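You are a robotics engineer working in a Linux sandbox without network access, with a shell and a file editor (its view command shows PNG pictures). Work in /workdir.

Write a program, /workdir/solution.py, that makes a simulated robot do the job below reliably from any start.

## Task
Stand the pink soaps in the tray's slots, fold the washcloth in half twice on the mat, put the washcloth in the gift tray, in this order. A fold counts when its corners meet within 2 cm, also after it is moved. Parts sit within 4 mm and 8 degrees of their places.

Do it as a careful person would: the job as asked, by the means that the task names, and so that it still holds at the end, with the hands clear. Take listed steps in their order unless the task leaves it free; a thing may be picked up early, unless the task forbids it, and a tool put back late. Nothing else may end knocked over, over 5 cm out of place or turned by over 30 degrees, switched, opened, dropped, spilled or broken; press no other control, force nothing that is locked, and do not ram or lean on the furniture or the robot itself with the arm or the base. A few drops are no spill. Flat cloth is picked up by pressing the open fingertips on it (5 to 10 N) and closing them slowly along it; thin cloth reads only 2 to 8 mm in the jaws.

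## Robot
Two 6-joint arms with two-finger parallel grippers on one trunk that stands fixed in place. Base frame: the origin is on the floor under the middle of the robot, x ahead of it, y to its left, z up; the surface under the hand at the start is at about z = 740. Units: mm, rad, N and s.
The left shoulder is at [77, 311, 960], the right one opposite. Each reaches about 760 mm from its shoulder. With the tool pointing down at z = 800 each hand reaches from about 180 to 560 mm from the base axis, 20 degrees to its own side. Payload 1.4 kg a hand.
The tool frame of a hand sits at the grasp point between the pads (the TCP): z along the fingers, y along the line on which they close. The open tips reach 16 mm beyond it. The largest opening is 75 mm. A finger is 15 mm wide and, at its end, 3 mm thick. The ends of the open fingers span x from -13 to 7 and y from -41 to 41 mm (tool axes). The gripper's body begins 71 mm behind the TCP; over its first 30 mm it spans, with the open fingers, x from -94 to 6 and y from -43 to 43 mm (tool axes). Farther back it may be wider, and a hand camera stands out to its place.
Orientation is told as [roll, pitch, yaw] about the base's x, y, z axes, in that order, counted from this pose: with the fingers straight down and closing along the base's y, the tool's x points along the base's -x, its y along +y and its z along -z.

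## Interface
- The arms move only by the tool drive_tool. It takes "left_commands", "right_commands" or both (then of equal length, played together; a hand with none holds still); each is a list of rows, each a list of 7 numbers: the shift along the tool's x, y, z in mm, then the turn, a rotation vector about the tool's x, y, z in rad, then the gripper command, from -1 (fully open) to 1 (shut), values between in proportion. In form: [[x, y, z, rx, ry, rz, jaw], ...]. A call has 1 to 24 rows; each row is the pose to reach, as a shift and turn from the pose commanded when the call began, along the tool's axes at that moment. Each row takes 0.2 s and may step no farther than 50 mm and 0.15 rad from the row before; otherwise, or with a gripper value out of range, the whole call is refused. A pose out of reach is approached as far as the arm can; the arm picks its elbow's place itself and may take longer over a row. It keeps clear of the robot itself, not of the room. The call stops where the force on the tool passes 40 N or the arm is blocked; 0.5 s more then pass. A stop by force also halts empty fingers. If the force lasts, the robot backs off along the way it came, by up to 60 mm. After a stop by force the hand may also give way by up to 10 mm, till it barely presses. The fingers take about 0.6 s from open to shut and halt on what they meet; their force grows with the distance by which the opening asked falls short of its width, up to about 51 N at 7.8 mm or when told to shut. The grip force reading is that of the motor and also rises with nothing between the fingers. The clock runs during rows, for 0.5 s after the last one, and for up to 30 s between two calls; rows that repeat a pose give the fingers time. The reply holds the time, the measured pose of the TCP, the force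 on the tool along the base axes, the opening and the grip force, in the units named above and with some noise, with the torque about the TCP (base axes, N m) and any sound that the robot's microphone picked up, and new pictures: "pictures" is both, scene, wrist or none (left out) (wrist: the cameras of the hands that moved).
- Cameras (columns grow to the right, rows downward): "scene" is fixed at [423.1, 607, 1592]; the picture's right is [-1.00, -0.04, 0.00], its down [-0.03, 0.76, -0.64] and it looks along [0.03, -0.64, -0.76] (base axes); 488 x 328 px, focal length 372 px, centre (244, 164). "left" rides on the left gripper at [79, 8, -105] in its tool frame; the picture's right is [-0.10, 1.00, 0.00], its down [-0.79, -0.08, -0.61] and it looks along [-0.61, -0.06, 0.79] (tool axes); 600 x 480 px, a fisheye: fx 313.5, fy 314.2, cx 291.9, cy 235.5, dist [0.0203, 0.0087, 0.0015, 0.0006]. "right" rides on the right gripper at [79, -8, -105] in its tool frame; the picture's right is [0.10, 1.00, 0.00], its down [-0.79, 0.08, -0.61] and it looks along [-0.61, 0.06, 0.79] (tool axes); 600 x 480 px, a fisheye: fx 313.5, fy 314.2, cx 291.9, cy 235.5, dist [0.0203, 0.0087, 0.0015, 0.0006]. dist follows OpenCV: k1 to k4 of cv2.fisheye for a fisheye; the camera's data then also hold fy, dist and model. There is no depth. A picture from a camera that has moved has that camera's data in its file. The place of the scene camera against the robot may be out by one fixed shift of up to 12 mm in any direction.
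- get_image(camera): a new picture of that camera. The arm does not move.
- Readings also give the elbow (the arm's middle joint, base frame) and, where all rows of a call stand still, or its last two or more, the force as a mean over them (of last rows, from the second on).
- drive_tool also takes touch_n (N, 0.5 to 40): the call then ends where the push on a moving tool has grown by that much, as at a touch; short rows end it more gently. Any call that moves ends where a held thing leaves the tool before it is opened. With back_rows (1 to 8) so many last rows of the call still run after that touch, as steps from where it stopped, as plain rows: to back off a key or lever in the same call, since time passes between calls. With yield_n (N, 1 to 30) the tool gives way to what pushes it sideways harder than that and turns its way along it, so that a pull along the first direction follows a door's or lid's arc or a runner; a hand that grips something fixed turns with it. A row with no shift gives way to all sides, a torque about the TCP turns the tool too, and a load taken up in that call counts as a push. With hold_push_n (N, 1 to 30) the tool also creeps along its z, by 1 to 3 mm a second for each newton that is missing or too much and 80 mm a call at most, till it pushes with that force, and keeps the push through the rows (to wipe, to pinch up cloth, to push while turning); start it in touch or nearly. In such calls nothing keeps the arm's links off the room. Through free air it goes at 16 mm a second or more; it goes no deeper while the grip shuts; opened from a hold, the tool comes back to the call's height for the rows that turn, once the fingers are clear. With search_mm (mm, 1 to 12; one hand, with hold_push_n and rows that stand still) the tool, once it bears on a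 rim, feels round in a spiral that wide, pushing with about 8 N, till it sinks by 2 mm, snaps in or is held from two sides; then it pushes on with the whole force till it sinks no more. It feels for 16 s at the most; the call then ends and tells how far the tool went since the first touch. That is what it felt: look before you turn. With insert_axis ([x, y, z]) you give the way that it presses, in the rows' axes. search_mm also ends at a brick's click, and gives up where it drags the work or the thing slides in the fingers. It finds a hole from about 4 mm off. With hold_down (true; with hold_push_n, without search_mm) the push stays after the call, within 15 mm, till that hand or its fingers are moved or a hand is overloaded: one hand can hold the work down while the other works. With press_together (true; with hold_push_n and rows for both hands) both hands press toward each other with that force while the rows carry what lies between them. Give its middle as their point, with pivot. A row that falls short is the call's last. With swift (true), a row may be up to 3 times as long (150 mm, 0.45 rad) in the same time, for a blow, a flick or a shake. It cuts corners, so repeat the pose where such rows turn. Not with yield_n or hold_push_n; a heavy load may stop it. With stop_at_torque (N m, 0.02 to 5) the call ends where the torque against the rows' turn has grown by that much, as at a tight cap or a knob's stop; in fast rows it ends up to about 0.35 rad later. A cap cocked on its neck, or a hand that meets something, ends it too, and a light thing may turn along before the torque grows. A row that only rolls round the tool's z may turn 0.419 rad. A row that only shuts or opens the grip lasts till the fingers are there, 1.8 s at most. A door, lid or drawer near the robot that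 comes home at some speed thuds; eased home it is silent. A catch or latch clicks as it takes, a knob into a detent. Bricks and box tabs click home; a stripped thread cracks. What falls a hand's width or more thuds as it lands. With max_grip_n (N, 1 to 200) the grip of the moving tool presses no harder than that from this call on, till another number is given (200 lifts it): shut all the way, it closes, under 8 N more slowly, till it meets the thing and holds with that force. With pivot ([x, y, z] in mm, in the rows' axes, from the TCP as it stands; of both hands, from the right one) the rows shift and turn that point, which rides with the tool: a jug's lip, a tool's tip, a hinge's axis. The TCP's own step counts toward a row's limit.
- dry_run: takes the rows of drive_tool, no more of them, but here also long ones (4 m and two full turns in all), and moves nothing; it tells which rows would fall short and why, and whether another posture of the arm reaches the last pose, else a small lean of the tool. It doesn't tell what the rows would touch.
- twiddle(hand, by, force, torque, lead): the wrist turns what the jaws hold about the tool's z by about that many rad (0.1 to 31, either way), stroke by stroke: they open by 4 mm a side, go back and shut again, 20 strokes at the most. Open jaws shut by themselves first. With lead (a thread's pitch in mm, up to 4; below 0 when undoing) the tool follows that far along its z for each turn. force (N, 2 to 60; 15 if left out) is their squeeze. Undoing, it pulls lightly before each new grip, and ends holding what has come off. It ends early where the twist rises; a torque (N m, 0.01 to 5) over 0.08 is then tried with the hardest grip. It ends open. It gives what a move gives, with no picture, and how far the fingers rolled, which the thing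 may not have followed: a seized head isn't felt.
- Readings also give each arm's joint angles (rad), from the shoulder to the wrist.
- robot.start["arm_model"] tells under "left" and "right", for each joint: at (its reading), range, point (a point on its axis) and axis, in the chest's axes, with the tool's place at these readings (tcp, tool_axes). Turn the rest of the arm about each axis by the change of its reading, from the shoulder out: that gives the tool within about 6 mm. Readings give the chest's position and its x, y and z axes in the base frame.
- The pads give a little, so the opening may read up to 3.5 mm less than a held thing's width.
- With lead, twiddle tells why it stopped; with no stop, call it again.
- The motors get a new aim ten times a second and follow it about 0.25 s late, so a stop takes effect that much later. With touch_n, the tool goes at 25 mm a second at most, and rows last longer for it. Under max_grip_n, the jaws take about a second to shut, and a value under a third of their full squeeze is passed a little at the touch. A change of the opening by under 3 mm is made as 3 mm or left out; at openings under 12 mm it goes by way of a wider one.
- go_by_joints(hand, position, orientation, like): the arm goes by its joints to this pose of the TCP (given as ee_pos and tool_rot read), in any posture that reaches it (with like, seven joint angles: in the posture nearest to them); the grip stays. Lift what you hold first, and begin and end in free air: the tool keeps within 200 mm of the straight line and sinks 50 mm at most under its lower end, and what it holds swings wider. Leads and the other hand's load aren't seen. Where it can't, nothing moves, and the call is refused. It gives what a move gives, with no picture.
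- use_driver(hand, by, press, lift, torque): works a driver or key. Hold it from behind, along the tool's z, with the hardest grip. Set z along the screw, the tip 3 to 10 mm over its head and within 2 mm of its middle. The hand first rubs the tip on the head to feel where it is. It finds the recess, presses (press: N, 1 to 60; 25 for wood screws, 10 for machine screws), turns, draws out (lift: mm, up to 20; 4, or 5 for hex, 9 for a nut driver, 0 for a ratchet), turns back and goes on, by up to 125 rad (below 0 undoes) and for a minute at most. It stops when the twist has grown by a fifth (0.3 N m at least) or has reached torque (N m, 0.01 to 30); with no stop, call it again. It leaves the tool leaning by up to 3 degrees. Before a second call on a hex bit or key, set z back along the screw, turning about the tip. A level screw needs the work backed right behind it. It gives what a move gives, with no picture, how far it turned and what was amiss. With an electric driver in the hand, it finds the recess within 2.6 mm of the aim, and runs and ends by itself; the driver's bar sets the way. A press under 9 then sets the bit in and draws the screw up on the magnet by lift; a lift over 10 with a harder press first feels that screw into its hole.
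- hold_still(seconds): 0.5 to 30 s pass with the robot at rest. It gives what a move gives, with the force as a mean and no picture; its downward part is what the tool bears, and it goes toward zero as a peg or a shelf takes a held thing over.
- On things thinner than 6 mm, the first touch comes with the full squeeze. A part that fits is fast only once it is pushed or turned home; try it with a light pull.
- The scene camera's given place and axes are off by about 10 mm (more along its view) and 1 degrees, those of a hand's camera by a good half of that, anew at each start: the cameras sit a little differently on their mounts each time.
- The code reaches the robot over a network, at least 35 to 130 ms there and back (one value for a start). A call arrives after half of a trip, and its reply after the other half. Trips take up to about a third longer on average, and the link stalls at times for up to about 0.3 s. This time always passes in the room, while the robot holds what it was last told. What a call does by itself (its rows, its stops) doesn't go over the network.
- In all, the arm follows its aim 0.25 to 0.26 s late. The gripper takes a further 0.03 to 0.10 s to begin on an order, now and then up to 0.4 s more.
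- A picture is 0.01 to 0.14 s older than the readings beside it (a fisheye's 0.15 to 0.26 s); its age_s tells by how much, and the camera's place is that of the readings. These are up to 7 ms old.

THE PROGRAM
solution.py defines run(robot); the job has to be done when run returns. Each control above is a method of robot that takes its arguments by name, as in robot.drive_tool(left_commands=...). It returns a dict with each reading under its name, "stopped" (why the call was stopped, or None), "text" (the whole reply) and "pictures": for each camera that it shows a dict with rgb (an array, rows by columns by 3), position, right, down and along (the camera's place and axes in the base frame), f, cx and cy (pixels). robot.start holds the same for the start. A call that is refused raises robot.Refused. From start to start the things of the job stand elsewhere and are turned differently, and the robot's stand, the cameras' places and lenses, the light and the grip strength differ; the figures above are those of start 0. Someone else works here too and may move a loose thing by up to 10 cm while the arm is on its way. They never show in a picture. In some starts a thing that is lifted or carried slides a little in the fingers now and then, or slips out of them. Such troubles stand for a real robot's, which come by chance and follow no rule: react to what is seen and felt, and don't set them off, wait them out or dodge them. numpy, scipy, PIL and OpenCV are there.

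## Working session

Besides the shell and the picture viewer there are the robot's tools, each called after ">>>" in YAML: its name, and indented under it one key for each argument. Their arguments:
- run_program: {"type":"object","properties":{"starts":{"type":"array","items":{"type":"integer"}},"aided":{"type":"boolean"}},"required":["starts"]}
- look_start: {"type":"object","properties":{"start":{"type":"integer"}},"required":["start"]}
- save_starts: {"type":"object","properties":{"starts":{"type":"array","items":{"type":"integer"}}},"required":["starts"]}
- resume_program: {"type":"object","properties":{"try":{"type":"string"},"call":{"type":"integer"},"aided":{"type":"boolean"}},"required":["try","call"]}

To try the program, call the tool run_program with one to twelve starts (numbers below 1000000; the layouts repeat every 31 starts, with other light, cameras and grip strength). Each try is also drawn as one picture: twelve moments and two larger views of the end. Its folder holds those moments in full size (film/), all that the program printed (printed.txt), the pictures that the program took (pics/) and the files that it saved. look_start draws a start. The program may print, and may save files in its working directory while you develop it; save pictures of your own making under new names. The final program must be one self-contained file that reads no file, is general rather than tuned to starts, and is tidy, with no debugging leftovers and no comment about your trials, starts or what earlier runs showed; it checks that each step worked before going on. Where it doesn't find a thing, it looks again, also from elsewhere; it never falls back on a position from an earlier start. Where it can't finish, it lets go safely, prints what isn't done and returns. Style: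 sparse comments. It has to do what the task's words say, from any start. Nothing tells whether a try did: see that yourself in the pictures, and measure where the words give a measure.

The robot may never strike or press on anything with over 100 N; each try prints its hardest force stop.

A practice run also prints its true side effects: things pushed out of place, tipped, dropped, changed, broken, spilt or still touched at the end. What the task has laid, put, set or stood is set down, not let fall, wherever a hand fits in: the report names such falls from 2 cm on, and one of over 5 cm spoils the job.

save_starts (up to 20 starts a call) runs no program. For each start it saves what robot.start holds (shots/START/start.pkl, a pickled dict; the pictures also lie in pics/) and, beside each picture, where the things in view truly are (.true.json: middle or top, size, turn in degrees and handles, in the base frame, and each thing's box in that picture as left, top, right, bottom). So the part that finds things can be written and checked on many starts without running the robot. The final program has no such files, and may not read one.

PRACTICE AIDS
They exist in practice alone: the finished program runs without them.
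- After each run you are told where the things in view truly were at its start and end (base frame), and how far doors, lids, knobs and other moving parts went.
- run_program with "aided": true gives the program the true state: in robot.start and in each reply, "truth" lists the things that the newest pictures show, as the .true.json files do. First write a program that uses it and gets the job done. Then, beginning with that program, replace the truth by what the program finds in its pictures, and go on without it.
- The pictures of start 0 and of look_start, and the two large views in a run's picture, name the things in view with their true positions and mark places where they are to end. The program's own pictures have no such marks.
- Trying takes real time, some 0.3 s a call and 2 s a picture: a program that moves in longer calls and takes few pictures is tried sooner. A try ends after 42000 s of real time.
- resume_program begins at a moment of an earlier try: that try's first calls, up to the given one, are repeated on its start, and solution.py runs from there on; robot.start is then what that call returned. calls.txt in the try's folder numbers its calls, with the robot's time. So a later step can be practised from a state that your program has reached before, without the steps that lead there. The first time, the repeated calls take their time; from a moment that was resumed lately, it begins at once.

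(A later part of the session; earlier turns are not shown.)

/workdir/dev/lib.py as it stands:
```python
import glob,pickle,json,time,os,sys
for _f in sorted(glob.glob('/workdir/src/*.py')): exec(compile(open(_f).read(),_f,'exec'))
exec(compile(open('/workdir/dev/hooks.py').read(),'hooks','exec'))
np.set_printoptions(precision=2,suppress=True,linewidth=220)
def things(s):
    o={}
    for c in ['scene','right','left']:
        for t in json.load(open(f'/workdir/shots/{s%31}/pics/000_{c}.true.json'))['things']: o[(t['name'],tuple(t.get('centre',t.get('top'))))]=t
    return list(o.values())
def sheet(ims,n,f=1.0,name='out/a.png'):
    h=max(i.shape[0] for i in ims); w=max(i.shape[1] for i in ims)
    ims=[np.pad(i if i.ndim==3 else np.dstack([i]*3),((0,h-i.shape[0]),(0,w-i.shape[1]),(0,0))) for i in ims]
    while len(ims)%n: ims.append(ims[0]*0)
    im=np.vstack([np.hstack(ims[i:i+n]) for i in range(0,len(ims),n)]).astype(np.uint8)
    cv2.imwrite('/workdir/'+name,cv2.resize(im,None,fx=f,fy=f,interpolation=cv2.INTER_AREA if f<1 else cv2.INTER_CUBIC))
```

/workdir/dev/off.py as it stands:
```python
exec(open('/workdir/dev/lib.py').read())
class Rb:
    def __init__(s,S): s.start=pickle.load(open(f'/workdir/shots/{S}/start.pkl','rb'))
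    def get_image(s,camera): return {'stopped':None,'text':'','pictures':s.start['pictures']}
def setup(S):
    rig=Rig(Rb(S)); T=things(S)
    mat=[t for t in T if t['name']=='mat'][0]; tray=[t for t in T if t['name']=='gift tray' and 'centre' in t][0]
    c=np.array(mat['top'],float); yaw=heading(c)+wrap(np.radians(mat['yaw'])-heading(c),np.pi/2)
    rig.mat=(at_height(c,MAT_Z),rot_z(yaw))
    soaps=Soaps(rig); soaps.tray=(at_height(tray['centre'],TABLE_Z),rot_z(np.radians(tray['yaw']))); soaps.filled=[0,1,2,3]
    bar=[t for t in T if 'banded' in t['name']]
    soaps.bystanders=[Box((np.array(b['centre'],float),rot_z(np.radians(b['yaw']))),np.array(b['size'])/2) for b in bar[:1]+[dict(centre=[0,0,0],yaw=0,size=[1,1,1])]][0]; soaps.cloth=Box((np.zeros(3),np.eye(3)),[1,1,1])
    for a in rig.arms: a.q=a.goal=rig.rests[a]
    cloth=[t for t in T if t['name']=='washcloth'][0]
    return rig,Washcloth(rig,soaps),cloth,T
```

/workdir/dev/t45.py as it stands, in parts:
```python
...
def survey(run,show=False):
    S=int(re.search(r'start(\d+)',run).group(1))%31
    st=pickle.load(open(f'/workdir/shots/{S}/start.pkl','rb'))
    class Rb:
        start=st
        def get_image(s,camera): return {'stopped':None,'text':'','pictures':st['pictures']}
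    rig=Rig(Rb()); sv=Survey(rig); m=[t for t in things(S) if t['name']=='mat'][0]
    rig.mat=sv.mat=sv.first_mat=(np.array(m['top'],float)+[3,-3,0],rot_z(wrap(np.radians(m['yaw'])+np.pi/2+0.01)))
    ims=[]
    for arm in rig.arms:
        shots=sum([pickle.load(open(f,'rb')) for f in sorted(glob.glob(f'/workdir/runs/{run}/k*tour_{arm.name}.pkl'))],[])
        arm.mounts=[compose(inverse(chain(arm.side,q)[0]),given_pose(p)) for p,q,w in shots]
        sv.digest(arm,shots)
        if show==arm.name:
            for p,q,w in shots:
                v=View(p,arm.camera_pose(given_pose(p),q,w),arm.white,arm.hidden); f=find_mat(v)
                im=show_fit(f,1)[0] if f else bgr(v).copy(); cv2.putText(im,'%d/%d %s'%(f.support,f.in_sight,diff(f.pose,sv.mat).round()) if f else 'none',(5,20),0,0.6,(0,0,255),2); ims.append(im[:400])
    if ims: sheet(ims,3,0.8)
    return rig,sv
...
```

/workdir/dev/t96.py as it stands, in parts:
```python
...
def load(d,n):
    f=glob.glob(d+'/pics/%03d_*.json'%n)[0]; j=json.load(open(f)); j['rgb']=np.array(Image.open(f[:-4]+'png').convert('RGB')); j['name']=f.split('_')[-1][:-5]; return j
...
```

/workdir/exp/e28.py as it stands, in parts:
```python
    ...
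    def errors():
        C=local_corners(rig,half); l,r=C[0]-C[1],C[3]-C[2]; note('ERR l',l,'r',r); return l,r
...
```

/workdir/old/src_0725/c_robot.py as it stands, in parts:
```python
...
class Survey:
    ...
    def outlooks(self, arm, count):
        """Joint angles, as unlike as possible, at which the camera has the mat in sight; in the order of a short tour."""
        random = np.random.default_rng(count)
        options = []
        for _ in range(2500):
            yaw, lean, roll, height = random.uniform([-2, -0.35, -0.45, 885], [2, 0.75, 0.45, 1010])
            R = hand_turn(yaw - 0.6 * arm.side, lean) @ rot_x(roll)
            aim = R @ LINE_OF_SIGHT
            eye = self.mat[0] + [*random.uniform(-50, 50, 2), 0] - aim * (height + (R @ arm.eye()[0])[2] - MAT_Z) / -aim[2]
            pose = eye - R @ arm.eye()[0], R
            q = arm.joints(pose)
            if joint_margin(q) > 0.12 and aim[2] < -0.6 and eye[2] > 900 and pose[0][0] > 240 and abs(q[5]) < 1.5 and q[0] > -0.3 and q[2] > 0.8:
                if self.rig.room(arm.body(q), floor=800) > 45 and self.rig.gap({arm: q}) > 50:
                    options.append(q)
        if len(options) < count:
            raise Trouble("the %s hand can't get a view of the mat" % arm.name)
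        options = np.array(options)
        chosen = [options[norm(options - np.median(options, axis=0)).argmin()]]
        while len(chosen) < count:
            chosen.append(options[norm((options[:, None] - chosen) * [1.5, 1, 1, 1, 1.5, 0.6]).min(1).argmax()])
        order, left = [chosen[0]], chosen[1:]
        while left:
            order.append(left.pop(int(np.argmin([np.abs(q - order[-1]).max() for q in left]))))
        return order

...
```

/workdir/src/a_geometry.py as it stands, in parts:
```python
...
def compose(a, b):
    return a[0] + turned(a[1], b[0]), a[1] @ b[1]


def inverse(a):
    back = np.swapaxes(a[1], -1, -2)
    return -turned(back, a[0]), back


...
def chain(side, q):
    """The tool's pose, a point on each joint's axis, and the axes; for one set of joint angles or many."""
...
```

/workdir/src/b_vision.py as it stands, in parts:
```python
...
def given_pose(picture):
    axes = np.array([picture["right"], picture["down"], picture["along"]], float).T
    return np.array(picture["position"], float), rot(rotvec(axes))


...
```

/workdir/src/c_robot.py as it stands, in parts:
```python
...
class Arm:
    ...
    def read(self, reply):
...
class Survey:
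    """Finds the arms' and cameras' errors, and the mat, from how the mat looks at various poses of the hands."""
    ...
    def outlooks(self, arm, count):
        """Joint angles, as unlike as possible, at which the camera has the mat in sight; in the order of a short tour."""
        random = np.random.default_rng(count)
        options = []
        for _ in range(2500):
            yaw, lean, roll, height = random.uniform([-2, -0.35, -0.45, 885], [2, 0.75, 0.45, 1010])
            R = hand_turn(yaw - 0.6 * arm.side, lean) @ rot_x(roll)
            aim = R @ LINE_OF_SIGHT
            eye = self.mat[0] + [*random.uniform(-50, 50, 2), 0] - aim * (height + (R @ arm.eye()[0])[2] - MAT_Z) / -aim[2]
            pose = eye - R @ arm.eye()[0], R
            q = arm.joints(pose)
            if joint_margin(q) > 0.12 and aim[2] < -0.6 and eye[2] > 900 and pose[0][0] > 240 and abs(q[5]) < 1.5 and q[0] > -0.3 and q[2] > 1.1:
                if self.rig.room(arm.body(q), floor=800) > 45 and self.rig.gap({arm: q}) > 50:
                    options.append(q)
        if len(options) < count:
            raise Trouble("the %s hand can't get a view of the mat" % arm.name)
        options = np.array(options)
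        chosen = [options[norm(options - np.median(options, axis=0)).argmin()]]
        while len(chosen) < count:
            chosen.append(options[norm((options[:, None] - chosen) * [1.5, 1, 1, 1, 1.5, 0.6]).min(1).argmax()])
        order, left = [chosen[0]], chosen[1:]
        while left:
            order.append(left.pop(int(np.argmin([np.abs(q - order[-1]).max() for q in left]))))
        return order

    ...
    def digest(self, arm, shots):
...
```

```bash
cd /workdir && cat dev/t50.py; echo ----; cat dev/t100.py | head -40; echo ---; cat dev/t80.py; ls -d runs/*/ | tail -30 | tr '\n' ' '
```

```text
exec(open('/workdir/dev/lib.py').read())
class R: pass
ims=[]
for run in ('053_start9','053_start12'):
  tours={n:pickle.load(open(glob.glob(f'runs/{run}/k*tour_{n}.pkl')[0],'rb')) for n in ('left','right')}
  fs=sorted(glob.glob(f'runs/{run}/k*closed*.pkl'))
  for f in fs[:2]+fs[-2:]:
    d=pickle.load(open(f,'rb')); pic,pose,white,hid=d[0][0]; v=View(*d[0][0]); im=bgr(v).copy()
    eye=compose(inverse(d[1]),pose); name='left' if eye[0][1]>0 else 'right'
    views=[View(p,given_pose(p)) for p,_,_ in tours[name]]
    tips,g=fingertips([w.grey/w.level for w in views])
    a=R(); a.hidden=cv2.dilate(g.astype(np.uint8),disc(2))>0; a.eye=lambda:eye; a.white=white; a.load=np.zeros((0,3))
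    a.width=53 if abs(d[3][1][:,1]@[1,0,0])>0.7 else 23
    m=Rig.hidden_by_fingers(None,a,pic)
    c,_=cv2.findContours(np.uint8(m),cv2.RETR_LIST,cv2.CHAIN_APPROX_NONE); cv2.drawContours(im,c,-1,(0,0,255),1); ims.append(im[120:,60:540])
sheet(ims,4,0.9)
----
# absolute errors of the arms from the logs
exec(open('/workdir/dev/lib.py').read())
import re,glob
rows={}
for f in sorted(glob.glob('/workdir/runs/*/log.txt')):
    S=int(re.search(r'start(\d+)',f).group(1))
    if int(f.split('/')[-2][:3])<33: continue
    for l in open(f):
        m=re.search(r"\] (left|right) errors \[(.*?)\] \[(.*?)\] \[(.*?)\] \[(.*?)\] misfits .* mat \[(.*?)\] (\S+)",l)
        if not m: continue
        a,b,c,d,mat=(np.array(m.group(k).split(),float) for k in range(2,7)); yaw=np.radians(float(m.group(7)))
        true=np.array(min(_MATS,key=lambda p:norm(p-mat*[1,1,0])),float); true[2]=742
        fix=compose((true,rot_z(np.round(yaw/(np.pi/4))*np.pi/4)),inverse((mat,rot_z(yaw))))
        rows[S,m.group(1)]=(np.r_[a,np.radians(b),c,np.radians(d)],fix,true-mat)
data=[]
for (S,name),(e,fix,dm) in rows.items():
    arm=Arm.__new__(Arm); arm.side=SIDE[name]; arm.errors=e
    B=compose(fix,arm.base_error()); shift=to_world(B,arm_base(arm.side))-arm_base(arm.side)
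    data.append((S,arm.side,shift,rotvec(B[1]),e[6:12],arm,fix,dm))
pickle.dump([(d[0],d[1],d[5].errors,d[6]) for d in data],open('/workdir/ck/errors.pkl','wb'))
print(len(data))
X=np.array([np.r_[d[3],d[4]] for d in data]); Y=np.array([d[2] for d in data]); side=np.array([d[1] for d in data])
print('shift mean',Y.mean(0),'sd',Y.std(0),'max',Y.max(0),'min',Y.min(0)); print('angles sd',np.degrees(X.std(0)),'mean',np.degrees(X.mean(0)))
print('mat error sd',np.std([d[7] for d in data],0))
for s in (1,-1):
    A=np.c_[X[side==s],np.ones((side==s).sum())]; K=np.linalg.lstsq(A,Y[side==s],rcond=None)[0]
    print(s,'mm per rad\n',K.T.round(),'\nresidual',(Y[side==s]-A@K).std(0))
---
exec(open('/workdir/dev/off.py').read())
_n=[]
def note(*a): _n.append(a)
rnd=np.random.default_rng(0)
for S in map(int,sys.argv[1:]):
    t0=time.time(); rig,w,cloth,T=setup(S)
    flats,costs=w.flat_places()
    plan=w.plan_first_fold(flats[0])
    if not plan: print(S,'no fold 1'); continue
    half=moved(plan[1][:4],hand=plan[1][8]); res=[]
    for k in range(10):
        h=moved(half,*rnd.normal(size=3)*[5,4,0.02]*(k>0))
        c=w.finishing_costs(h[None]).ravel()
        p=best_plan(rig,rig.arms,c,lambda arm:[second_fold(arm,h,0)],w.soaps.solids(),IF_NEED_BE_NARROWLY); a=_n[-1][5] if p else 'X'
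        q=moved(moved(h,across=-CLOTH_HALF/2),*rnd.normal(size=3)*[4,4,0.05]*(k>0))
        beds,askew=w.beds(q[3]); c=stowing_cost(rig.right,q,beds,w.soaps.tray)+askew
        p=best_plan(rig,beds,c,lambda bed:[into_tray(rig.right,q,bed,w.soaps.tray)],w.soaps.solids(),IF_NEED_BE_NARROWLY)
        res.append('%s/%s(%.1f)'%(a,_n[-1][5] if p else 'X',p[0] if p else 0))
    print(S,'cost %.1f'%plan[0],' '.join(res),'%.0fs'%(time.time()-t0),flush=True)
runs/084_start128/ runs/084_start131/ runs/084_start136/ runs/084_start147/ runs/084_start149/ runs/085_start129/ runs/085_start134/ runs/085_start137/ runs/085_start140/ runs/085_start141/ runs/085_start142/ runs/086_start144/ runs/086_start145/ runs/086_start150/ runs/086_start151/ runs/086_start152/ runs/087_start152/ runs/088_start150/ runs/089_start144/ runs/090_start144/ runs/091_start144/ runs/092_start144/ runs/093_start7/ runs/094_start174/ runs/094_start175/ runs/094_start176/ runs/094_start178/ runs/094_start184/ runs/094_start185/ runs/095_start174/ 
```

```bash
cd /workdir && cat > dev/t102.py <<'EOF'
# replay saved tours through the Survey
exec(open('/workdir/dev/off.py').read())
import glob,re
def note(*a): pass
rnd=np.random.default_rng(1)
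for run in sys.argv[1:]:
    S=int(re.search(r'start(\d+)',run).group(1))
    log=open(f'runs/{run}/log.txt').read()
    old=re.findall(r"(left|right) errors \[(.*?)\].* misfits \[(.*?)\] mat \[(.*?)\]",log.replace('\n ',' '))
    rig,w,cloth,T=setup(S%31); true=rig.mat
    sv=Survey(rig); sv.mat=sv.first_mat=(true[0]+[*rnd.normal(size=2)*8,0],true[1])
    for arm in rig.arms:
        shots=sum([pickle.load(open(f,'rb')) for f in sorted(glob.glob(f'runs/{run}/k*tour_{arm.name}.pkl'))],[])
        arm.mounts=[compose(inverse(chain(arm.side,q)[0]),given_pose(p)) for p,q,_ in shots]
        sv.digest(arm,shots)
    om=np.array(old[-1][2].split(),float); oc=np.array(old[-1][3].split(),float)
    print(run,'mat err new',(sv.mat[0]-true[0])[:2].round(1),'old',(oc-true[0])[:2].round(1),'misfit med %.1f max %.1f (old %.1f %.1f)'%(np.median(sv.misfits),max(sv.misfits),np.median(om),om.max()),'shift',*[a.errors[:3].round() for a in rig.arms],flush=True)
EOF
(python3 dev/t102.py 094_start174 094_start175 094_start176 094_start178 094_start184 094_start185 085_start129 085_start134 > out/r0.txt 2>&1 &) ; python3 dev/t102.py 085_start137 085_start140 085_start141 085_start142 084_start128 084_start131 084_start136 084_start147 084_start149 ; sleep 5; cat out/r0.txt
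```

```text
085_start137 mat err new [ 1.4 -0.1] old [-5.9 -1.9] misfit med 2.4 max 10.7 (old 2.4 10.6) shift [14.  1. -1.] [ 4.  1. -0.]
085_start140 mat err new [ 0.2 -0.5] old [ 8.8 -3.7] misfit med 3.2 max 9.7 (old 3.3 9.6) shift [-16.   2.   3.] [-2.  0.  1.]
085_start141 mat err new [-0.1  0.1] old [2.3 2.8] misfit med 3.0 max 6.3 (old 3.0 6.3) shift [-7. -3.  1.] [ 3. -4. -1.]
085_start142 mat err new [0.  0.1] old [-3.2 -3.5] misfit med 2.9 max 6.6 (old 3.0 6.6) shift [ 2. -0.  3.] [ 6.  3. -0.]
084_start128 mat err new [ 0.2 -0.5] old [-0.8  3.4] misfit med 4.5 max 11.3 (old 4.4 11.3) shift [13. -1.  0.] [-5.  1.  1.]
084_start131 mat err new [ 0.6 -0.8] old [1.4 2.2] misfit med 2.5 max 7.0 (old 2.5 6.7) shift [ 9. -1. -2.] [-12.  -1.   2.]
084_start136 mat err new [ 1. -0.] old [-3.7  0.2] misfit med 2.9 max 41.7 (old 2.9 41.6) shift [25.  3. -5.] [-14.   1.   2.]
084_start147 mat err new [ 0.6 -0.8] old [ 8.2 -1.2] misfit med 2.9 max 6.6 (old 3.0 6.6) shift [-1. -2.  0.] [-15.   2.   2.]
084_start149 mat err new [ 0.1 -0.5] old [-1.4 -8.1] misfit med 2.4 max 9.7 (old 2.4 9.8) shift [-11.   2.   1.] [11.  2. -1.]
094_start174 mat err new [1.  0.5] old [-12.4   4.4] misfit med 2.3 max 12.3 (old 2.3 12.8) shift [31. -5. -2.] [-1.  2.  3.]
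094_start175 mat err new [0.8 0. ] old [ 0.2 -6. ] misfit med 2.7 max 7.4 (old 2.7 7.4) shift [-14.   7.   4.] [14. -2. -2.]
094_start176 mat err new [-0.1 -0.3] old [-10.1  -5.1] misfit med 2.7 max 7.2 (old 2.6 7.2) shift [10.  1. -1.] [9. 5. 1.]
094_start178 mat err new [ 0.3 -0.3] old [ 7.9 -1. ] misfit med 2.8 max 9.4 (old 2.8 9.3) shift [-2. -0.  2.] [-14.   1.   4.]
094_start184 mat err new [ 1.  -0.1] old [-2.   0.4] misfit med 3.5 max 6.5 (old 3.6 6.5) shift [ 3. -1.  3.] [ 5. -1. -2.]
094_start185 mat err new [1.  0.1] old [ 3.7 -3.8] misfit med 2.4 max 9.1 (old 2.4 9.1) shift [-12.   1.   2.] [4. 0. 2.]
085_start129 mat err new [ 1.1 -1. ] old [-4.1  4.1] misfit med 3.0 max 9.8 (old 3.0 9.8) shift [15. -1.  0.] [-4. -4.  0.]
085_start134 mat err new [0.4 0.1] old [-7.6 -1.6] misfit med 2.2 max 5.8 (old 2.2 5.8) shift [ 7.  1. -1.] [10.  2.  1.]
```

```bash
cd /workdir && cat > dev/t103.py <<'EOF'
exec(open('/workdir/dev/off.py').read())
import inspect
src=open('/workdir/src/c_robot.py').read()
for S in map(int,sys.argv[1:]):
    rig,w,cloth,T=setup(S); sv=Survey(rig); sv.mat=rig.mat; out=[]
    for arm in rig.arms:
        o=np.array(sv.outlooks(arm,9)); out.append('%s spread %s'%(arm.name,np.ptp(o,axis=0).round(1)))
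    print(S,rig.mat[0].round(),*out)
EOF
python3 dev/t103.py 0 1 2 3 4 5 6 7 8 9 10 11 12 13 21 22 | awk '!s[$2$3]++'; (python3 dev/t80.py 0 1 2 3 4 5 6 7 8 9 10 11 12 13 14 > out/p_c0.txt 2>&1 &); timeout 560 python3 dev/t80.py 16 17 18 19 20 21 22 23 24 25 26 27 28 29 30 > out/p_c1.txt 2>&1; cat out/p_c0.txt out/p_c1.txt | cut -c1-170
```

```text
0 [488. -40. 742.] left spread [1.1 1.1 1.  0.6 1.  2.8] right spread [1.1 1.2 1.3 0.9 1.1 2.9]
1 [388.  10. 742.] left spread [1.1 1.3 1.3 1.  1.1 2.8] right spread [0.9 1.5 1.3 0.8 1.1 2.8]
2 [438. -40. 742.] left spread [1.  1.2 1.1 1.1 1.1 2.6] right spread [1.1 1.2 1.4 1.  1.1 2.6]
4 [ 423. -338.  742.] left spread [0.4 0.4 0.4 0.2 0.4 1.6] right spread [1.  1.3 1.3 0.8 0.9 2.9]
5 [488.  10. 742.] left spread [1.1 1.  1.2 1.  1.  2.9] right spread [0.9 1.  1.3 0.8 1.  2.9]
6 [488. -90. 742.] left spread [1.  0.9 0.9 0.4 1.  2.9] right spread [1.2 1.1 1.3 1.  1.1 2.9]
8 [ 387. -303.  742.] left spread [0.4 0.3 0.4 0.5 0.6 2.3] right spread [1.1 1.1 1.1 0.7 1.  3. ]
11 [388. -40. 742.] left spread [1.1 0.9 1.2 1.  1.  2.9] right spread [1.2 1.4 1.3 0.9 1.1 3. ]
12 [438.  10. 742.] left spread [1.2 1.1 1.1 0.9 1.2 2.9] right spread [1.  1.2 1.3 0.9 1.1 2.7]
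0 cost 2.5 4/4(0.3) 4/4(0.3) 4/4(0.4) 4/4(0.3) 4/4(0.3) 4/4(0.4) 4/4(0.4) 4/4(0.4) 4/4(0.3) 4/4(0.4) 9s
1 cost 3.3 4/4(2.6) 4/4(2.6) 4/4(2.4) 4/4(2.8) 4/4(2.4) 4/4(2.5) 4/4(2.5) 4/4(2.4) 4/4(2.5) 4/4(2.5) 9s
2 cost 0.9 4/4(0.2) 4/4(0.3) 4/4(0.2) 4/4(0.3) 4/4(0.2) 4/4(0.2) 4/4(0.2) 4/4(0.2) 4/4(0.1) 4/4(0.1) 9s
3 cost 2.6 4/4(1.4) 4/4(1.4) 4/4(1.4) 4/4(1.5) 4/4(1.5) 4/4(1.4) 4/4(1.4) 4/4(1.4) 4/4(1.5) 4/4(1.4) 8s
4 cost 1.5 4/4(0.3) 4/4(0.3) 4/4(0.3) 4/4(0.3) 4/4(0.4) 4/4(0.3) 4/4(0.4) 4/4(0.4) 4/4(0.3) 4/4(0.3) 9s
5 cost 0.4 4/4(0.0) 4/4(0.1) 4/4(0.1) 4/4(0.1) 4/4(0.0) 4/4(0.1) 4/4(0.1) 4/4(0.0) 4/4(0.2) 4/4(0.1) 9s
6 cost 4.4 4/4(3.9) 4/4(3.8) 4/4(4.0) 4/4(4.0) 4/4(4.0) 4/4(3.9) 4/4(3.8) 4/4(4.1) 4/4(3.5) 4/4(3.9) 9s
7 cost 3.7 4/4(1.1) 4/4(1.1) 4/4(1.1) 4/4(1.1) 4/4(1.1) 4/4(1.1) 4/4(1.2) 4/4(1.1) 4/4(1.1) 4/4(1.1) 9s
8 cost 2.7 4/4(2.0) 4/4(2.0) 4/4(2.1) 4/4(2.0) 4/4(1.9) 4/4(2.0) 4/4(1.9) 4/4(2.0) 4/4(2.0) 4/4(1.9) 8s
9 cost 3.8 4/4(0.7) 4/4(0.7) 4/4(0.7) 4/4(0.7) 4/4(0.7) 4/4(0.8) 4/4(0.7) 4/4(0.8) 4/4(0.7) 4/4(0.8) 8s
10 cost 3.1 4/4(0.1) 4/4(0.1) 4/4(0.1) 4/4(0.1) 4/4(0.2) 4/4(0.2) 4/4(0.1) 4/4(0.1) 4/4(0.1) 4/4(0.1) 9s
11 cost 4.6 4/4(5.7) 4/4(5.8) 4/4(5.4) 4/4(6.0) 4/4(5.8) 4/4(5.5) 4/1(4.4) 4/4(5.8) 4/4(5.8) 4/4(5.7) 8s
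12 cost 1.7 4/4(0.2) 4/4(0.2) 4/4(0.2) 4/4(0.2) 4/4(0.2) 4/4(0.2) 4/4(0.3) 4/4(0.2) 4/4(0.2) 4/4(0.3) 9s
13 cost 0.6 4/4(0.1) 4/4(0.2) 4/4(0.1) 4/4(0.1) 4/4(0.2) 4/4(0.2) 4/4(0.1) 4/4(0.1) 4/4(0.2) 4/4(0.1) 9s
16 cost 0.2 4/4(0.1) 4/4(0.1) 4/4(0.2) 4/4(0.1) 4/4(0.1) 4/4(0.2) 4/4(0.2) 4/4(0.2) 4/4(0.2) 4/4(0.1) 9s
17 cost 0.1 4/4(0.0) 4/4(0.1) 4/4(0.1) 4/4(0.0) 4/4(0.1) 4/4(0.1) 4/4(0.0) 4/4(0.1) 4/4(0.0) 4/4(0.1) 8s
18 cost 2.8 4/4(2.3) 4/4(2.4) 4/4(2.5) 4/4(2.9) 4/4(2.2) 4/4(2.1) 4/4(2.3) 4/4(2.2) 4/4(2.3) 4/4(1.9) 8s
19 cost 2.2 4/4(1.7) 4/4(1.7) 4/4(1.7) 4/4(1.8) 4/4(1.8) 4/4(1.7) 4/4(1.6) 4/4(1.7) 4/4(1.8) 4/4(1.7) 8s
20 cost 3.6 4/4(1.5) 4/4(1.4) 4/4(1.6) 4/4(1.4) 4/4(1.5) 4/4(1.6) 4/4(1.6) 4/4(1.5) 4/4(1.4) 4/4(1.4) 8s
21 cost 4.2 4/4(2.7) 4/4(2.7) 4/4(2.7) 4/4(2.5) 4/4(2.7) 4/4(2.7) 4/4(2.4) 4/4(2.7) 4/4(2.6) 4/4(2.7) 8s
22 cost 2.6 4/4(2.0) 4/4(2.0) 4/4(2.0) 4/4(2.0) 4/4(2.0) 4/4(2.0) 4/4(1.9) 4/4(2.0) 4/4(2.2) 4/4(2.0) 8s
23 cost 0.2 4/4(0.1) 4/4(0.1) 4/4(0.1) 4/4(0.1) 4/4(0.1) 4/4(0.1) 4/4(0.1) 4/4(0.1) 4/4(0.1) 4/4(0.1) 9s
24 cost 4.6 4/4(1.2) 4/4(1.2) 4/4(1.3) 4/4(1.1) 4/4(1.1) 4/4(1.2) 4/4(1.1) 4/4(1.4) 4/4(1.5) 4/4(0.8) 8s
25 cost 4.4 4/4(0.3) 4/4(0.3) 4/4(0.5) 4/4(0.3) 4/4(0.3) 4/4(0.3) 4/4(0.3) 4/4(0.4) 4/4(0.4) 4/4(0.4) 9s
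26 cost 4.1 4/4(1.3) 4/4(1.3) 4/4(1.3) 4/4(1.3) 4/4(1.2) 4/4(1.2) 4/4(1.4) 4/4(1.2) 4/4(1.2) 4/4(1.3) 8s
27 cost 0.4 4/4(0.2) 4/4(0.2) 4/4(0.2) 4/4(0.3) 4/4(0.2) 4/4(0.2) 4/4(0.3) 4/4(0.3) 4/4(0.2) 4/4(0.3) 8s
28 cost 2.6 4/4(1.3) 4/4(1.3) 4/4(1.3) 4/4(1.3) 4/4(1.3) 4/4(1.3) 4/4(1.3) 4/4(1.3) 4/4(1.3) 4/4(1.3) 9s
29 cost 0.5 4/4(0.0) 4/4(0.0) 4/4(0.0) 4/4(0.0) 4/4(0.0) 4/4(0.0) 4/4(0.1) 4/4(0.0) 4/4(0.1) 4/4(0.0) 9s
30 cost 0.4 4/4(0.1) 4/4(0.1) 4/4(0.0) 4/4(0.1) 4/4(0.0) 4/4(0.1) 4/4(0.1) 4/4(0.1) 4/4(0.0) 4/4(0.1) 9s
```

```bash
cd /workdir && sed -i 's/and q\[2\] > 1.1:/and q[2] > 0.9:/' src/c_robot.py && python3 dev/t103.py 4 8 21 22 && sed -i 's/and q\[2\] > 0.9:/and q[2] > 0.8:/' src/c_robot.py && python3 dev/t103.py 4 8 && sed -i 's/and q\[2\] > 0.8:/and q[2] > 0.9:/' src/c_robot.py; cat src/g_cloth.py
```

```text
4 [ 423. -338.  742.] left spread [0.4 0.4 0.6 0.4 0.6 1.6] right spread [1.  1.4 1.5 0.8 0.9 2.9]
8 [ 387. -303.  742.] left spread [0.5 0.5 0.6 0.6 0.7 2.3] right spread [1.1 1.1 1.1 0.7 1.  3. ]
21 [ 423. -338.  742.] left spread [0.4 0.4 0.6 0.4 0.6 1.6] right spread [1.  1.4 1.5 0.8 0.9 2.9]
22 [ 387. -303.  742.] left spread [0.5 0.5 0.6 0.6 0.7 2.3] right spread [1.  1.2 1.2 0.8 1.  2.8]
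4 [ 423. -338.  742.] left spread [0.4 0.7 0.8 0.4 0.6 1.7] right spread [1.  1.4 1.5 0.8 0.9 2.9]
8 [ 387. -303.  742.] left spread [0.5 0.6 0.7 0.5 0.7 2.5] right spread [1.1 1.1 1.1 0.7 1.  3. ]
# ---------------------------------------------------------------- the cloth

class Washcloth:
    """Spreads the washcloth, folds it twice and lays it in the tray."""

    def __init__(self, rig, soaps):
        self.rig, self.soaps = rig, soaps
        self.random = np.random.default_rng(0)
        self.folds, self.frame, self.floor = 0, None, MAT_Z
        self.bottom_corner = self.ledges = self.overhang = None
        self.released, self.lays, self.poor_flats, self.poor_halves = [], [], [], []
        self.surprises = self.strokes_left = self.area_before = 0

    def run(self):
        for _ in range(120):
            try:
                if self.advance():
                    return
                self.surprises = 0
            except Surprise as surprise:
                note('SURPRISE', surprise)  #dev
                self.surprises += 1
                self.rig.draw_back()
                if self.surprises > 7:
                    raise Trouble(str(surprise))
        raise Trouble("the washcloth could not be folded neatly")

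    def advance(self):
        """Look at the cloth and do the next thing that it needs; True if it needs nothing more."""
        _T['frame'] = self.frame  #dev
        if _T['t'] > _T.setdefault('t0', _T['t']) + _T.get('limit', 1500): raise Trouble('time limit')  #dev
        self.soaps.check_tray()
        near = None if self.frame is None else self.frame[:2]
        outline = self.look(near, (190, 150, 105)[self.folds], self.floor + 3 + self.folds * LAYER / 2)
        if not self.folds:
            flat = None if self.frame is None or self.surprises > 2 else outline.flat_frame(self.frame)
            if outline.area < min(0.62 * 4 * FLAT.prod(), 1.1 * self.area_before):
                self.part_layers(outline)
            elif flat is None or not self.fold(flat, outline):
                self.spread(outline)
            return False
        half = (HALF, QUARTER)[self.folds - 1]
        frame, off = outline.folded_frame(self.frame, half, range(self.folds))
        sound = np.abs(off).max() < 25 and norm(frame[:2] - near) < 45 and self.surprises < 3
        if not sound and not self.surprises:
            raise Surprise("the folded washcloth doesn't look as it should")
        if sound and self.folds == 1 and (aligned := self.align(moved(frame, across=(off[1] - off[3]) / 2))):
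            self.fold_again(*aligned)
            return False
        spread, shift = self.misfit(frame) if sound and self.folds == 2 else (np.inf, None)
        if shift is not None:
            self.strokes_left -= 1
            self.stroke(frame, 22 * unit(shift) - 8, shift, self.floor + 3.5 * LAYER)
        elif spread < ALLOWED_SPREAD and self.floor == MAT_Z:
            self.stow(frame, outline)
        elif spread < ALLOWED_SPREAD and self.lies_in_tray(outline):
            return True
        else:
            self.unfold(frame, half, outline)
        return False

    def lies_in_tray(self, outline):
        local = to_local(self.soaps.tray, np.insert(outline.contour, 2, self.floor, axis=1))
        return box_distance(local[:, 0] - BED_X, local[:, 1], BED_HALF).max() < 8

    def spread(self, outline):
        """Lay the cloth out by two corners; where no two promise well, draw it out by one."""
        corners = [(place, inward, doubt + 0.8 * sum(norm(held - place[:2]) < 70 for held in self.released))
                   for place, inward, doubt in outline.corners() if to_local(self.rig.mat, place)[0] > BENCH_FRONT + 4]
        pairs = [(a[2] + b[2], [a, b]) for a, b in itertools.combinations(corners, 2) if 110 < norm(a[0] - b[0]) < 295]
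        plans, (frames, costs) = [], self.flat_places()
        for doubt, pair in sorted(pairs, key=lambda pair: pair[0])[:5]:
            if doubt < 5 and not any(cost < doubt for cost, _ in plans):
                plan = self.plan_spreading(pair, outline, frames, costs - costs[0])
                plans += [(doubt + 0.3 * plan[0], plan)] if plan else []
        if plans:
            plan = min(plans, key=lambda plan: plan[0])[1]
        else:
            ways = itertools.product(sorted(corners, key=lambda corner: corner[2]), (290, 200))
            plan = next(filter(None, (self.plan_dragging(CORNER_GRIP, corner, outline, frames[0, :2], lift) for corner, lift in ways)), None)
        if plan is None:
            raise Surprise("the washcloth has no corner that a hand can take")
        note('SPREAD' if plans else 'DRAG', [r[0, :2] for r in plan[2].values()])  #dev
        self.handle(CORNER_GRIP, plan[2], outline)
        self.frame, self.released = plan[1][:4], self.released[-4:] + [rows[-1, :2] for rows in plan[2].values()]
        if plans:
            self.lays, self.area_before = self.lays + [self.frame], outline.area

    def part_layers(self, outline):
        """Stroke across a cloth that stays doubled, so that the corners of its layers come apart."""
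        _, sides, angle = cv2.minAreaRect(outline.contour.astype(np.float32))
        across = np.radians(angle) + np.pi / 2 * (sides[0] > sides[1]) + np.pi * self.random.integers(2)
        self.area_before = 0
        note('PART')  #dev
        self.stroke(np.r_[outline.centre, across, 1], np.zeros(2), np.array([50.0, 0.0]), MAT_Z + 2 * LAYER)

    def unfold(self, frame, half, outline):
        """Take the top layer of the folded cloth by its corner and draw it out on the mat."""
        if _T.get('no redo'): raise Trouble('would unfold')  #dev
        corner = spots(frame, [18, 10] - half, self.floor + (2 * self.folds - 1) * LAYER - 4), frame[2] + frame[3] * np.pi / 2, 0
        plan = self.plan_dragging(TOP_GRIP, corner, outline, self.flat_places()[0][0, :2], 260)
        self.folds, self.floor, self.released, self.area_before = 0, MAT_Z, [], 0
        if plan is None:
            raise Surprise("the folded washcloth is out of reach")
        note('UNFOLD')  #dev
        self.handle(TOP_GRIP, plan[2], outline)
        self.frame = plan[1][:4]

    def fold(self, flat, outline):
        """Fold the flat cloth along its middle; False if the hands can't get at it."""
        _T['frame'] = flat; note('FLAT', cloth_truth(self.rig))  #dev
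        plan = self.plan_first_fold(flat)
        if plan:
            _T['frame'] = plan[1][4:8]; note('FOLD 1', plan[1][8], cloth_truth(self.rig))  #dev
            self.handle(EDGE_GRIP, plan[2], outline)
            self.folds, self.frame, self.lays = 1, moved(plan[1][:4], hand=plan[1][8]), []
        else:
            self.poor_flats += [moved(flat, turn=turn) for turn in np.arange(4) * np.pi / 2]
        return bool(plan)

    def close_view(self, frame, corner, z):
        """A view straight down on a corner of the cloth."""
        place, near = spots(frame, corner, z), np.array([[18, 18], [18, -15], [18, -45], [15, -75], [-45, -75]])
        view = self.rig.look_from(self.rig.nearer_arm(place), place, UP, spots(frame, corner + np.sign(corner) * np.r_[near, near[:, ::-1]], z))
        keep_views('corner', [view], frame, corner, z, true_corners(self.rig))  #dev
        return view

    def corners_at(self, quarter):
        """Where in its frame the corners of the twice folded cloth are: the top one, the bottom one and those between."""
        z, corner = self.floor + 3 * LAYER, -QUARTER
        view = self.close_view(quarter, corner, z)
        top = corner_layers(view, quarter, corner, z)[0] + CURL
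        side, end = (edge_end(view, quarter, corner, z - LAYER, k) for k in (0, 1))
        if self.floor == MAT_Z:
            bottom = in_frame(quarter, self.bottom_corner)
            second, self.overhang = np.array([bottom[0] + self.ledges[1], end[1]]), bottom[1] - end[1]
        else:
            # The lower layers may be hidden, but they can't reach farther from the creases than they are wide.
            second = np.array([max(end[0], corner[0] + HEM + self.ledges[1] / 2), end[1]])
            bottom = second + [-self.ledges[1], self.overhang]
        note('  seen', *[np.round(c, 1) for c in (top, bottom, second, side, end)], true_near(self.rig, quarter, corner))  #dev
        return np.array([top, bottom, second, side, end])

    def layers(self, half, last_seen):
        """Where in the frame of the once folded cloth the corners of its top layer are, and those of the bottom one.

        A hidden bottom corner is taken to be where along x it was last seen, or else well under the top layer.
        """
        z, tops, bottoms = MAT_Z + 1.5 * LAYER, [], []
        for end, corner in enumerate(HALF * [[-1, 1], [-1, -1]]):
            view = self.close_view(half, corner, z)
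            top, bottom = corner_layers(view, half, corner, z)
            side_ledge, end_ledge = (bottom - top) * np.sign(corner)
            if side_ledge < 2.5 and end_ledge > 5:
                last_seen[end] = edge_end(view, half, corner, z - LAYER, 1)[0]
            elif side_ledge > 1:
                last_seen[end] = top[0] - max(side_ledge, 3)
            elif end in last_seen:
                last_seen[end] = max(last_seen[end], top[0] - 3)
            bottom[0] = last_seen.get(end, top[0] + 5.5)
            note('  seen', top.round(1), bottom.round(1), 'ledges %.1f %.1f' % (side_ledge, end_ledge), true_near(self.rig, half, corner))  #dev
            tops.append(top)
            bottoms.append(bottom)
        tops, bottoms = np.array(tops), np.array(bottoms)
        bottoms[:, 1] = tops[:, 1] + (bottoms - tops)[:, 1].sum()
        self.bottom_corner = spots(half, [bottoms[1, 0], bottoms[:, 1].mean() - CLOTH_HALF], MAT_Z)[:2]
        return tops, bottoms

    def align(self, half):
        """Stroke the top layer into the place that it needs for the second fold.

        Gives the cloth's frame and how much farther than usual its end has to be carried; None if it stays askew.
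        """
        _T['frame'] = half; note('HALF', half, cloth_truth(self.rig))  #dev
        last_seen = {}
        for strokes_left in range(7, -1, -1):
            top, bottom = self.layers(half, last_seen)
            self.ledges = (top - bottom)[:, 0]
            sidewise, lengthwise = SIDE_LEDGES - self.ledges, (bottom - top)[0, 1] - END_LEDGE
            misses = np.abs([*sidewise, lengthwise]) / [7, 4.5, 3.3]
            if misses.max() < 1 or np.abs([*sidewise, lengthwise]).max() > 32 or not strokes_left:
                break
            end = int(lengthwise < 0) if misses.argmax() == 2 else misses.argmax()
            inward = misses.argmax() < 2 and sidewise[end] > 0
            shift = np.array([min(sidewise[end], 9 * inward), lengthwise * (end == (lengthwise < 0))])
            places = np.c_[np.full(24, 25 if inward else -20), np.linspace(92 - 184 * end, 0, 24)]
            on_mat = np.abs(to_local(self.rig.mat, spots(half, places, MAT_Z))[:, :2]).max(1) < MAT_HALF - 35
            self.stroke(half, places[on_mat.argmax()], shift, MAT_Z + 2 * LAYER)
        if misses.max() > 1.7:
            return None
        edge = (top + bottom)[:, 0] / 2
        frame = moved(half, edge.mean() + HALF[0], bottom[0, 1] - HALF[1], (edge[1] - edge[0]) / (2 * CLOTH_HALF))
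        return frame, lengthwise

    def fold_again(self, half, farther):
        costs = self.finishing_costs(half[None]).ravel()
        plan = best_plan(self.rig, self.rig.arms, costs, lambda arm: [second_fold(arm, half, farther)], self.soaps.solids(), IF_NEED_BE_NARROWLY)
        if plan is None:
            self.poor_halves.append(half)
            raise Surprise("the folded washcloth is out of reach")
        _T['frame'] = half; note('FOLD 2', half, farther, cloth_truth(self.rig))  #dev
        self.handle(END_GRIP, plan[2], None)
        self.folds, self.frame, self.strokes_left = 2, moved(half, across=-CLOTH_HALF / 2), 3

    def misfit(self, quarter):
        """How far apart the corners of the twice folded cloth are, and the shift of its top layer that would help, if any."""
        _T['frame'] = quarter; note('QUARTER' if self.floor == MAT_Z else 'IN TRAY', quarter, cloth_truth(self.rig))  #dev
        corners = self.corners_at(quarter)
        spread = norm(corners - corners[:, None]).max()
        shift = corners[1] + [(self.ledges[1] - self.ledges[0]) / 2, -RETREAT] - corners[0]
        shift -= np.clip(shift, -2, 2)
        note('  spread %.1f' % spread, shift)  #dev
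        if self.floor == MAT_Z:
            helps = spread > ALLOWED_SPREAD - RETREAT
        else:
            helps = ALLOWED_SPREAD <= spread < ALLOWED_SPREAD + norm(shift) + 2
        return spread, shift if helps and self.strokes_left and 1.5 < norm(shift) < 35 else None

    def stow(self, quarter, outline):
        self.soaps.inspect_tray()
        arm, (beds, askew) = self.rig.right, self.beds(quarter[3])
        costs = stowing_cost(arm, quarter, beds, self.soaps.tray) + askew
        plan = best_plan(self.rig, beds, costs, lambda bed: [into_tray(arm, quarter, bed, self.soaps.tray)], self.soaps.solids(), IF_NEED_BE_NARROWLY)
        if plan is None:
            self.poor_halves.append(moved(quarter, across=CLOTH_HALF / 2))
            raise Surprise("the folded washcloth can't be brought to the tray")
        _T['frame'] = quarter; note('STOW', cloth_truth(self.rig))  #dev
        self.handle(STACK_GRIP, plan[2], outline)
        self.frame, self.floor, self.strokes_left = plan[1], self.bed_z(), 3

    def look(self, near, radius, z):
        """The cloth's outline; it is sought within a radius of a place, then wherever it seems to be."""
        rig = self.rig
        for attempt in range(4):
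            if near is None or attempt == 2:
                rig.park(*rig.arms)
                near = Outline([rig.scene_view()], rig.mat[0], z).centre
            views = rig.look(rig.nearer_arm(near), at_height(near, z), 170 + radius, 3, radius)
            outline = Outline(views, near, z)
            keep_views('cloth', views, near, z, truth('washcloth'), rig.mat, self.soaps.tray)  #dev
            note('look', outline.centre, int(outline.area), outline.whole, np.array([c[2] for c in outline.corners()][:5]), cloth_truth(rig))  #dev
            snap_outline(outline, views)  #dev
            if outline.whole:
                break
            near, radius = outline.centre, min(radius + 40, 220)
        return outline

    def places(self, half, elbow_room, reach, step=20):
        """Frames on and about the mat in which a rectangle has room; how awkward it is in each, and how far off the mat."""
        rig, span = self.rig, np.arange(-reach, reach + 1, step)
        x, y, turn = np.array(list(itertools.product(span, span, np.arange(24) * np.pi / 12))).T
        frames = np.c_[to_world(rig.mat, np.c_[x, y, 0 * x])[:, :2], turn + heading(rig.mat[1][:, 0]), np.ones(len(x))]
        x, y, _ = np.moveaxis(to_local(rig.mat, placed(frames, rim(half, 300, 0)[0])[..., :3]), -1, 0)
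        off_mat = np.maximum(np.maximum(np.abs(x), np.abs(y)) - MAT_HALF, 0).max(-1)
        points = placed(frames, np.vstack([rim(half + elbow_room, 30, 0)[0], np.zeros(4)]), MAT_Z + 8)[..., :3]
        gaps = [thing.gap(points).min(-1) for thing in (tray_box(self.soaps.tray), self.soaps.bystanders)]
        room = np.min(gaps + [x.min(-1) - BENCH_FRONT + 5, y.min(-1) - BENCH_RIGHT], axis=0)
        awkward = np.maximum(25 - room, 0) / 12 + np.maximum(5 - room, 0) / 6
        return frames[room > -5], awkward[room > -5], off_mat[room > -5]

    def flat_places(self):
        """The best frames to lay the cloth out in for the first fold, and their costs."""
        frames, awkward, off_mat = self.places(FLAT, np.array([15, 20]), 160)
        costs = awkward + off_mat / 50 + 1.5 * likeness(frames, self.poor_flats) + 0.3 * likeness(frames, self.lays[2:])
        frames, costs = cheapest(1200, frames, costs)
        frames, costs = np.vstack([frames, moved(frames, hand=-1)]), np.tile(costs, 2)
        return cheapest(300, frames, costs + joint_cost([first_fold(arm, frames, frames) for arm in self.rig.arms]))

    def plan_spreading(self, corners, outline, frames, costs):
        """Lay the cloth out by two corners in one of some frames."""
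        def tasks(flat, order):
            pair = corners[::order]
            hand = np.sign(wrap(heading(outline.centre - pair[1][0][:2]) - heading(pair[0][0] - pair[1][0])))
            return [spreading(arm, corner, flat, hand) for arm, corner in zip(self.rig.arms, pair)]

        options, totals = [], []
        for order in (1, -1):
            edge = heading(order * (corners[0][0] - corners[1][0]))
            swing = np.abs(wrap(edge - frames[:, 2] - frames[:, 3] * np.pi / 2))
            options.append(np.c_[frames, np.full(len(frames), order)])
            totals.append(costs + joint_cost(tasks(frames, order)) + np.where(swing < 2, 0.2 * swing, np.inf))
        return best_plan(self.rig, np.vstack(options), np.concatenate(totals), lambda o: tasks(o[:4], int(o[4])), self.soaps.solids())

    def plan_dragging(self, grip, corner, outline, goal, lift):
        """Draw the cloth by one corner till it lies about a goal."""
        frames, awkward, _ = self.places(DRAG_HALF, 15, 160)
        away = np.abs(wrap(frames[:, 2] - heading(corner[0][:2] - outline.centre)))
        frames, costs = cheapest(300, frames, awkward + norm(frames[:, :2] - goal) / 40 + 0.6 * away + self.random.uniform(0, 0.5, len(frames)))
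        options = np.vstack([np.c_[frames, np.full(len(frames), i)] for i in (0, 1)])
        costs = np.concatenate([costs + dragging(arm, grip, corner, frames, lift).cost() for arm in self.rig.arms])
        return best_plan(self.rig, options, costs, lambda o: [dragging(self.rig.arms[int(o[4])], grip, corner, o[:4], lift)], self.soaps.solids())

    def beds(self, hand):
        """The frames in which the folded cloth fits into the tray."""
        tray = self.soaps.tray
        centre = to_world(tray, [BED_X, 0, 0])[:2]
        askew = np.tile([0, -0.12, 0.12], 4)
        turns = heading(tray[1][:, 0]) + np.repeat(np.arange(4), 3) * np.pi / 2 + askew
        return np.array([[*centre, turn, hand] for turn in turns]), 4 * np.abs(askew)

    def bed_z(self):
        return self.soaps.tray[0][2] + TRAY_FLOOR

    def finishing_costs(self, halves):
        """What it costs to make the second fold in these frames with each arm, and to put the cloth in the tray."""
        rig, costs = self.rig, np.zeros(len(halves))
        for hand in (-1, 1):
            some = halves[:, 3] == hand
            if some.any():
                beds, askew = self.beds(hand)
                quarters = moved(halves[some], across=-CLOTH_HALF / 2)
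                costs[some] = (stowing_cost(rig.right, quarters[:, None], beds, self.soaps.tray) + askew).min(-1)
        tasks = [second_fold(arm, halves) for arm in rig.arms]
        return np.array([costs + task.cost() + 7 * END_GRIP.snag(rig.mat, task.start) for task in tasks])

    def plan_first_fold(self, middle):
        """The options are the frame to lay the cloth in, the one to take it in and the end to carry afterwards."""
        def tasks(half, flat):
            return [first_fold(arm, flat, half) for arm in self.rig.arms]

        frames, awkward, off_mat = self.places(HALF, np.array([10, 30]), 120, 13)
        costs = awkward + (off_mat / 25) ** 2 + norm(frames[:, :2] - middle[:2]) / 300 + 1.5 * likeness(frames, self.poor_halves)
        frames, costs = cheapest(1500, frames, costs)
        finish = {hand: self.finishing_costs(moved(frames, hand=hand)).min(0) for hand in (1, -1)}
        options, totals = [], []
        for turn, hand in itertools.product(np.arange(4) * np.pi / 2, (1, -1)):
            flat, halves = moved(middle, turn=turn, hand=hand * middle[3]), moved(frames, hand=hand)
            swing = np.abs(wrap(halves[:, 2] - flat[2]))
            cost = costs + joint_cost(tasks(halves, flat)) + np.where(swing < 1, 0.5 * swing, np.inf) + abs(np.sin(turn))
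            for end in (1, -1):
                options.append(np.c_[halves, np.tile([*flat, end], (len(halves), 1))])
                totals.append(cost + finish[hand * end])
        return best_plan(self.rig, np.vstack(options), np.concatenate(totals), lambda o: tasks(o[:4], o[4:8]), self.soaps.solids())

    def press(self, grip, routes, outline):
        """Press the open fingers on the cloth at the start of their routes; how far off the hands were aimed for that."""
        rig, arms = self.rig, list(routes)
        offsets = {arm: np.zeros(3) for arm in arms}

        def poses(height):
            return {arm: shifted(fingers_at(grip.opened(routes[arm][0], grip.opening)), offsets[arm] + height * UP) for arm in arms}

        rig.park(*[arm for arm in rig.arms if arm not in routes])
        rig.swing({arm: arm.joints(pose) for arm, pose in poses(70).items()}, {arm: grip.opening for arm in arms})
        if outline and not self.surprises and not all(outline.agrees_with(rig.view(arm)) for arm in arms):
            raise Surprise("the washcloth is no longer where it was")
        for attempt in range(3):
            rig.settle(poses(10 + LAYER * grip.layers), min(grip.tolerance, 3))
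            rig.follow({arm: [pose] for arm, pose in poses(2).items()}, 12)
            rig.stay(arms, 2, pushes={arm: -grip.force * UP for arm in arms}, max_grip_n=200)
            slides = {arm: grip.slide(arm, routes[arm][0]) for arm in arms}
            note('pressed', *[np.r_[slides[arm][:2], arm.tip[2] - MAT_Z, arm.force[2]].round(1) for arm in arms])  #dev
            if attempt == 2 or max(map(norm, slides.values())) < grip.tolerance:
                break
            rig.follow({arm: [pose] for arm, pose in poses(8 + LAYER * grip.layers).items()}, 12, pushes={arm: np.zeros(3) for arm in arms})
            offsets = {arm: offsets[arm] - (0.9, 0.6)[attempt] * slides[arm] for arm in arms}
        return offsets

    def shut(self, grip, routes, offsets):
        """Shut the pressed fingers. In a sweep the hands lean into it and go ahead of the jaws, so that the inner fingers stay put."""
        rig, arms = self.rig, list(routes)
        width = grip.opening
        for _ in range(4):
            widths = np.r_[width, np.arange(width, 12, -7.0), 0, 0]
            paths = {arm: [arm.joints(shifted(fingers_at(grip.opened(routes[arm][0], w)), offsets[arm]), arm.way[0])
                           for w in np.r_[width, widths[2:], 0]] for arm in arms}
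            pushes = {arm: [-grip.force * at_height(grip.bracing * direction(grip.outward(routes[arm][0])), 1)] * len(widths) for arm in arms}
            if rig.play(paths, {arm: widths for arm in arms}, pushes):
                break
            note('  widths', *[arm.width for arm in arms])  #dev
            width = min(arm.width for arm in arms)
        note('shut', *[(arm.width, grip.slide(arm, routes[arm][0])[:2]) for arm in arms], cloth_truth(rig))  #dev
        jammed = [arm for arm in arms if arm.width > 8 + 4 * grip.layers]
        if jammed:
            rig.follow({arm: [shifted(arm.target, 6 * UP)] * 3 for arm in jammed}, 3, pushes={arm: np.zeros(3) for arm in jammed})
            note('JAMMED', *[arm.width for arm in arms])  #dev
        if min(arm.width for arm in arms) < 1.8:
            self.let_go(grip, {arm: rows[:1] for arm, rows in routes.items()})
            raise Surprise("the fingers missed the washcloth")

    def stroke(self, frame, place, shift, z):
        """Draw the top layer along with the fingertips, by a shift through a place in a frame."""
        rig, shift = self.rig, shift + np.where(shift < 0, *SPRING) * unit(shift)
        closings = heading(shift) + np.arange(4) * np.pi / 4
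        stops = np.array([placed(frame, [[*(place + share * shift), 0, closing] for share in (-0.5, 0.5)], z - 4) for closing in closings])
        tasks = [Task(arm, STROKE, own[:1], own[1:]) for arm in rig.arms for own in stops]
        costs = [task.cost() + norm(task.start[:2] - arm_base(task.arm.side)[:2]) / 500 for task in tasks]
        plan = best_plan(rig, tasks, costs, lambda task: [task], self.soaps.solids())
        if plan is None:
            raise Surprise("the folded washcloth is out of reach")
        arm, routes = plan[1].arm, plan[2]
        self.press(STROKE, routes, None)
        along = unit(routes[arm][1, :3] - routes[arm][0, :3])
        goal = arm.tip + norm(shift) * along
        for gain in (1.0, 0.8, 0.6, 0.6):
            if (goal - arm.tip) @ along > 1.5:
                rig.follow({arm: [shifted(arm.target, gain * at_height(goal - arm.tip, 0))]}, 6)
        note('stroked', place.round(), shift.round(), 'short', in_frame(frame, goal[:2]) - in_frame(frame, arm.tip[:2]), 'z', arm.tip[2] - MAT_Z, arm.force, cloth_truth(rig))  #dev
        rig.follow({arm: [shifted(arm.pose, 70 * UP)]}, 15, pushes={arm: np.zeros(3)})

    def lead(self, routes, step=20.0):
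        """Follow the routes to their ends, whether or not the cloth keeps up."""
        rig = self.rig
        rig.stay(list(routes), 1, pushes={arm: np.zeros(3) for arm in routes})
        ahead = {arm: in_between(rows, 3)[1:] for arm, rows in routes.items()}
        for _ in range(4):
            if rig.follow({arm: zip(*fingers_at(rows)) for arm, rows in ahead.items()}, step):
                break
            reached = np.argmin(sum(norm(rows[:, :3] - arm.tip) for arm, rows in ahead.items()))
            ahead = {arm: rows[min(reached + 1, len(rows) - 1):] for arm, rows in ahead.items()}
        note('led', *[(arm.width, arm.tip - routes[arm][-1, :3]) for arm in routes], cloth_truth(rig))  #dev

    def let_go(self, grip, routes):
        """Open the fingers at the ends of their routes; an inner finger that stands on the cloth doesn't drag it."""
        rig, arms = self.rig, list(routes)
        if grip is STACK_GRIP:
            widths, heights = np.array([(14, 0), (21, 0), (28, 0), (35, 0), (35, 0), (42, 9), (50, 18), (58, 27), (58, 50), (58, 70)]).T
            paths = {arm: [arm.joints(fingers_at(grip.parted(rows[-1], width, height)), arm.way[0]) for width, height in zip(widths, heights)]
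                     for arm, rows in routes.items()}
            rig.play(paths, {arm: np.r_[0, widths[:-1]] for arm in arms}, {arm: np.zeros(3) for arm in arms})
        else:
            rig.stay(arms, 3, {arm: [grip.release] * 3 for arm in arms}, {arm: np.zeros(3) for arm in arms})
            rig.follow({arm: [shifted(arm.target, 70 * UP)] for arm in arms})

    def handle(self, grip, routes, outline):
        self.shut(grip, routes, self.press(grip, routes, outline))
        self.lead(routes)
        self.let_go(grip, routes)
```

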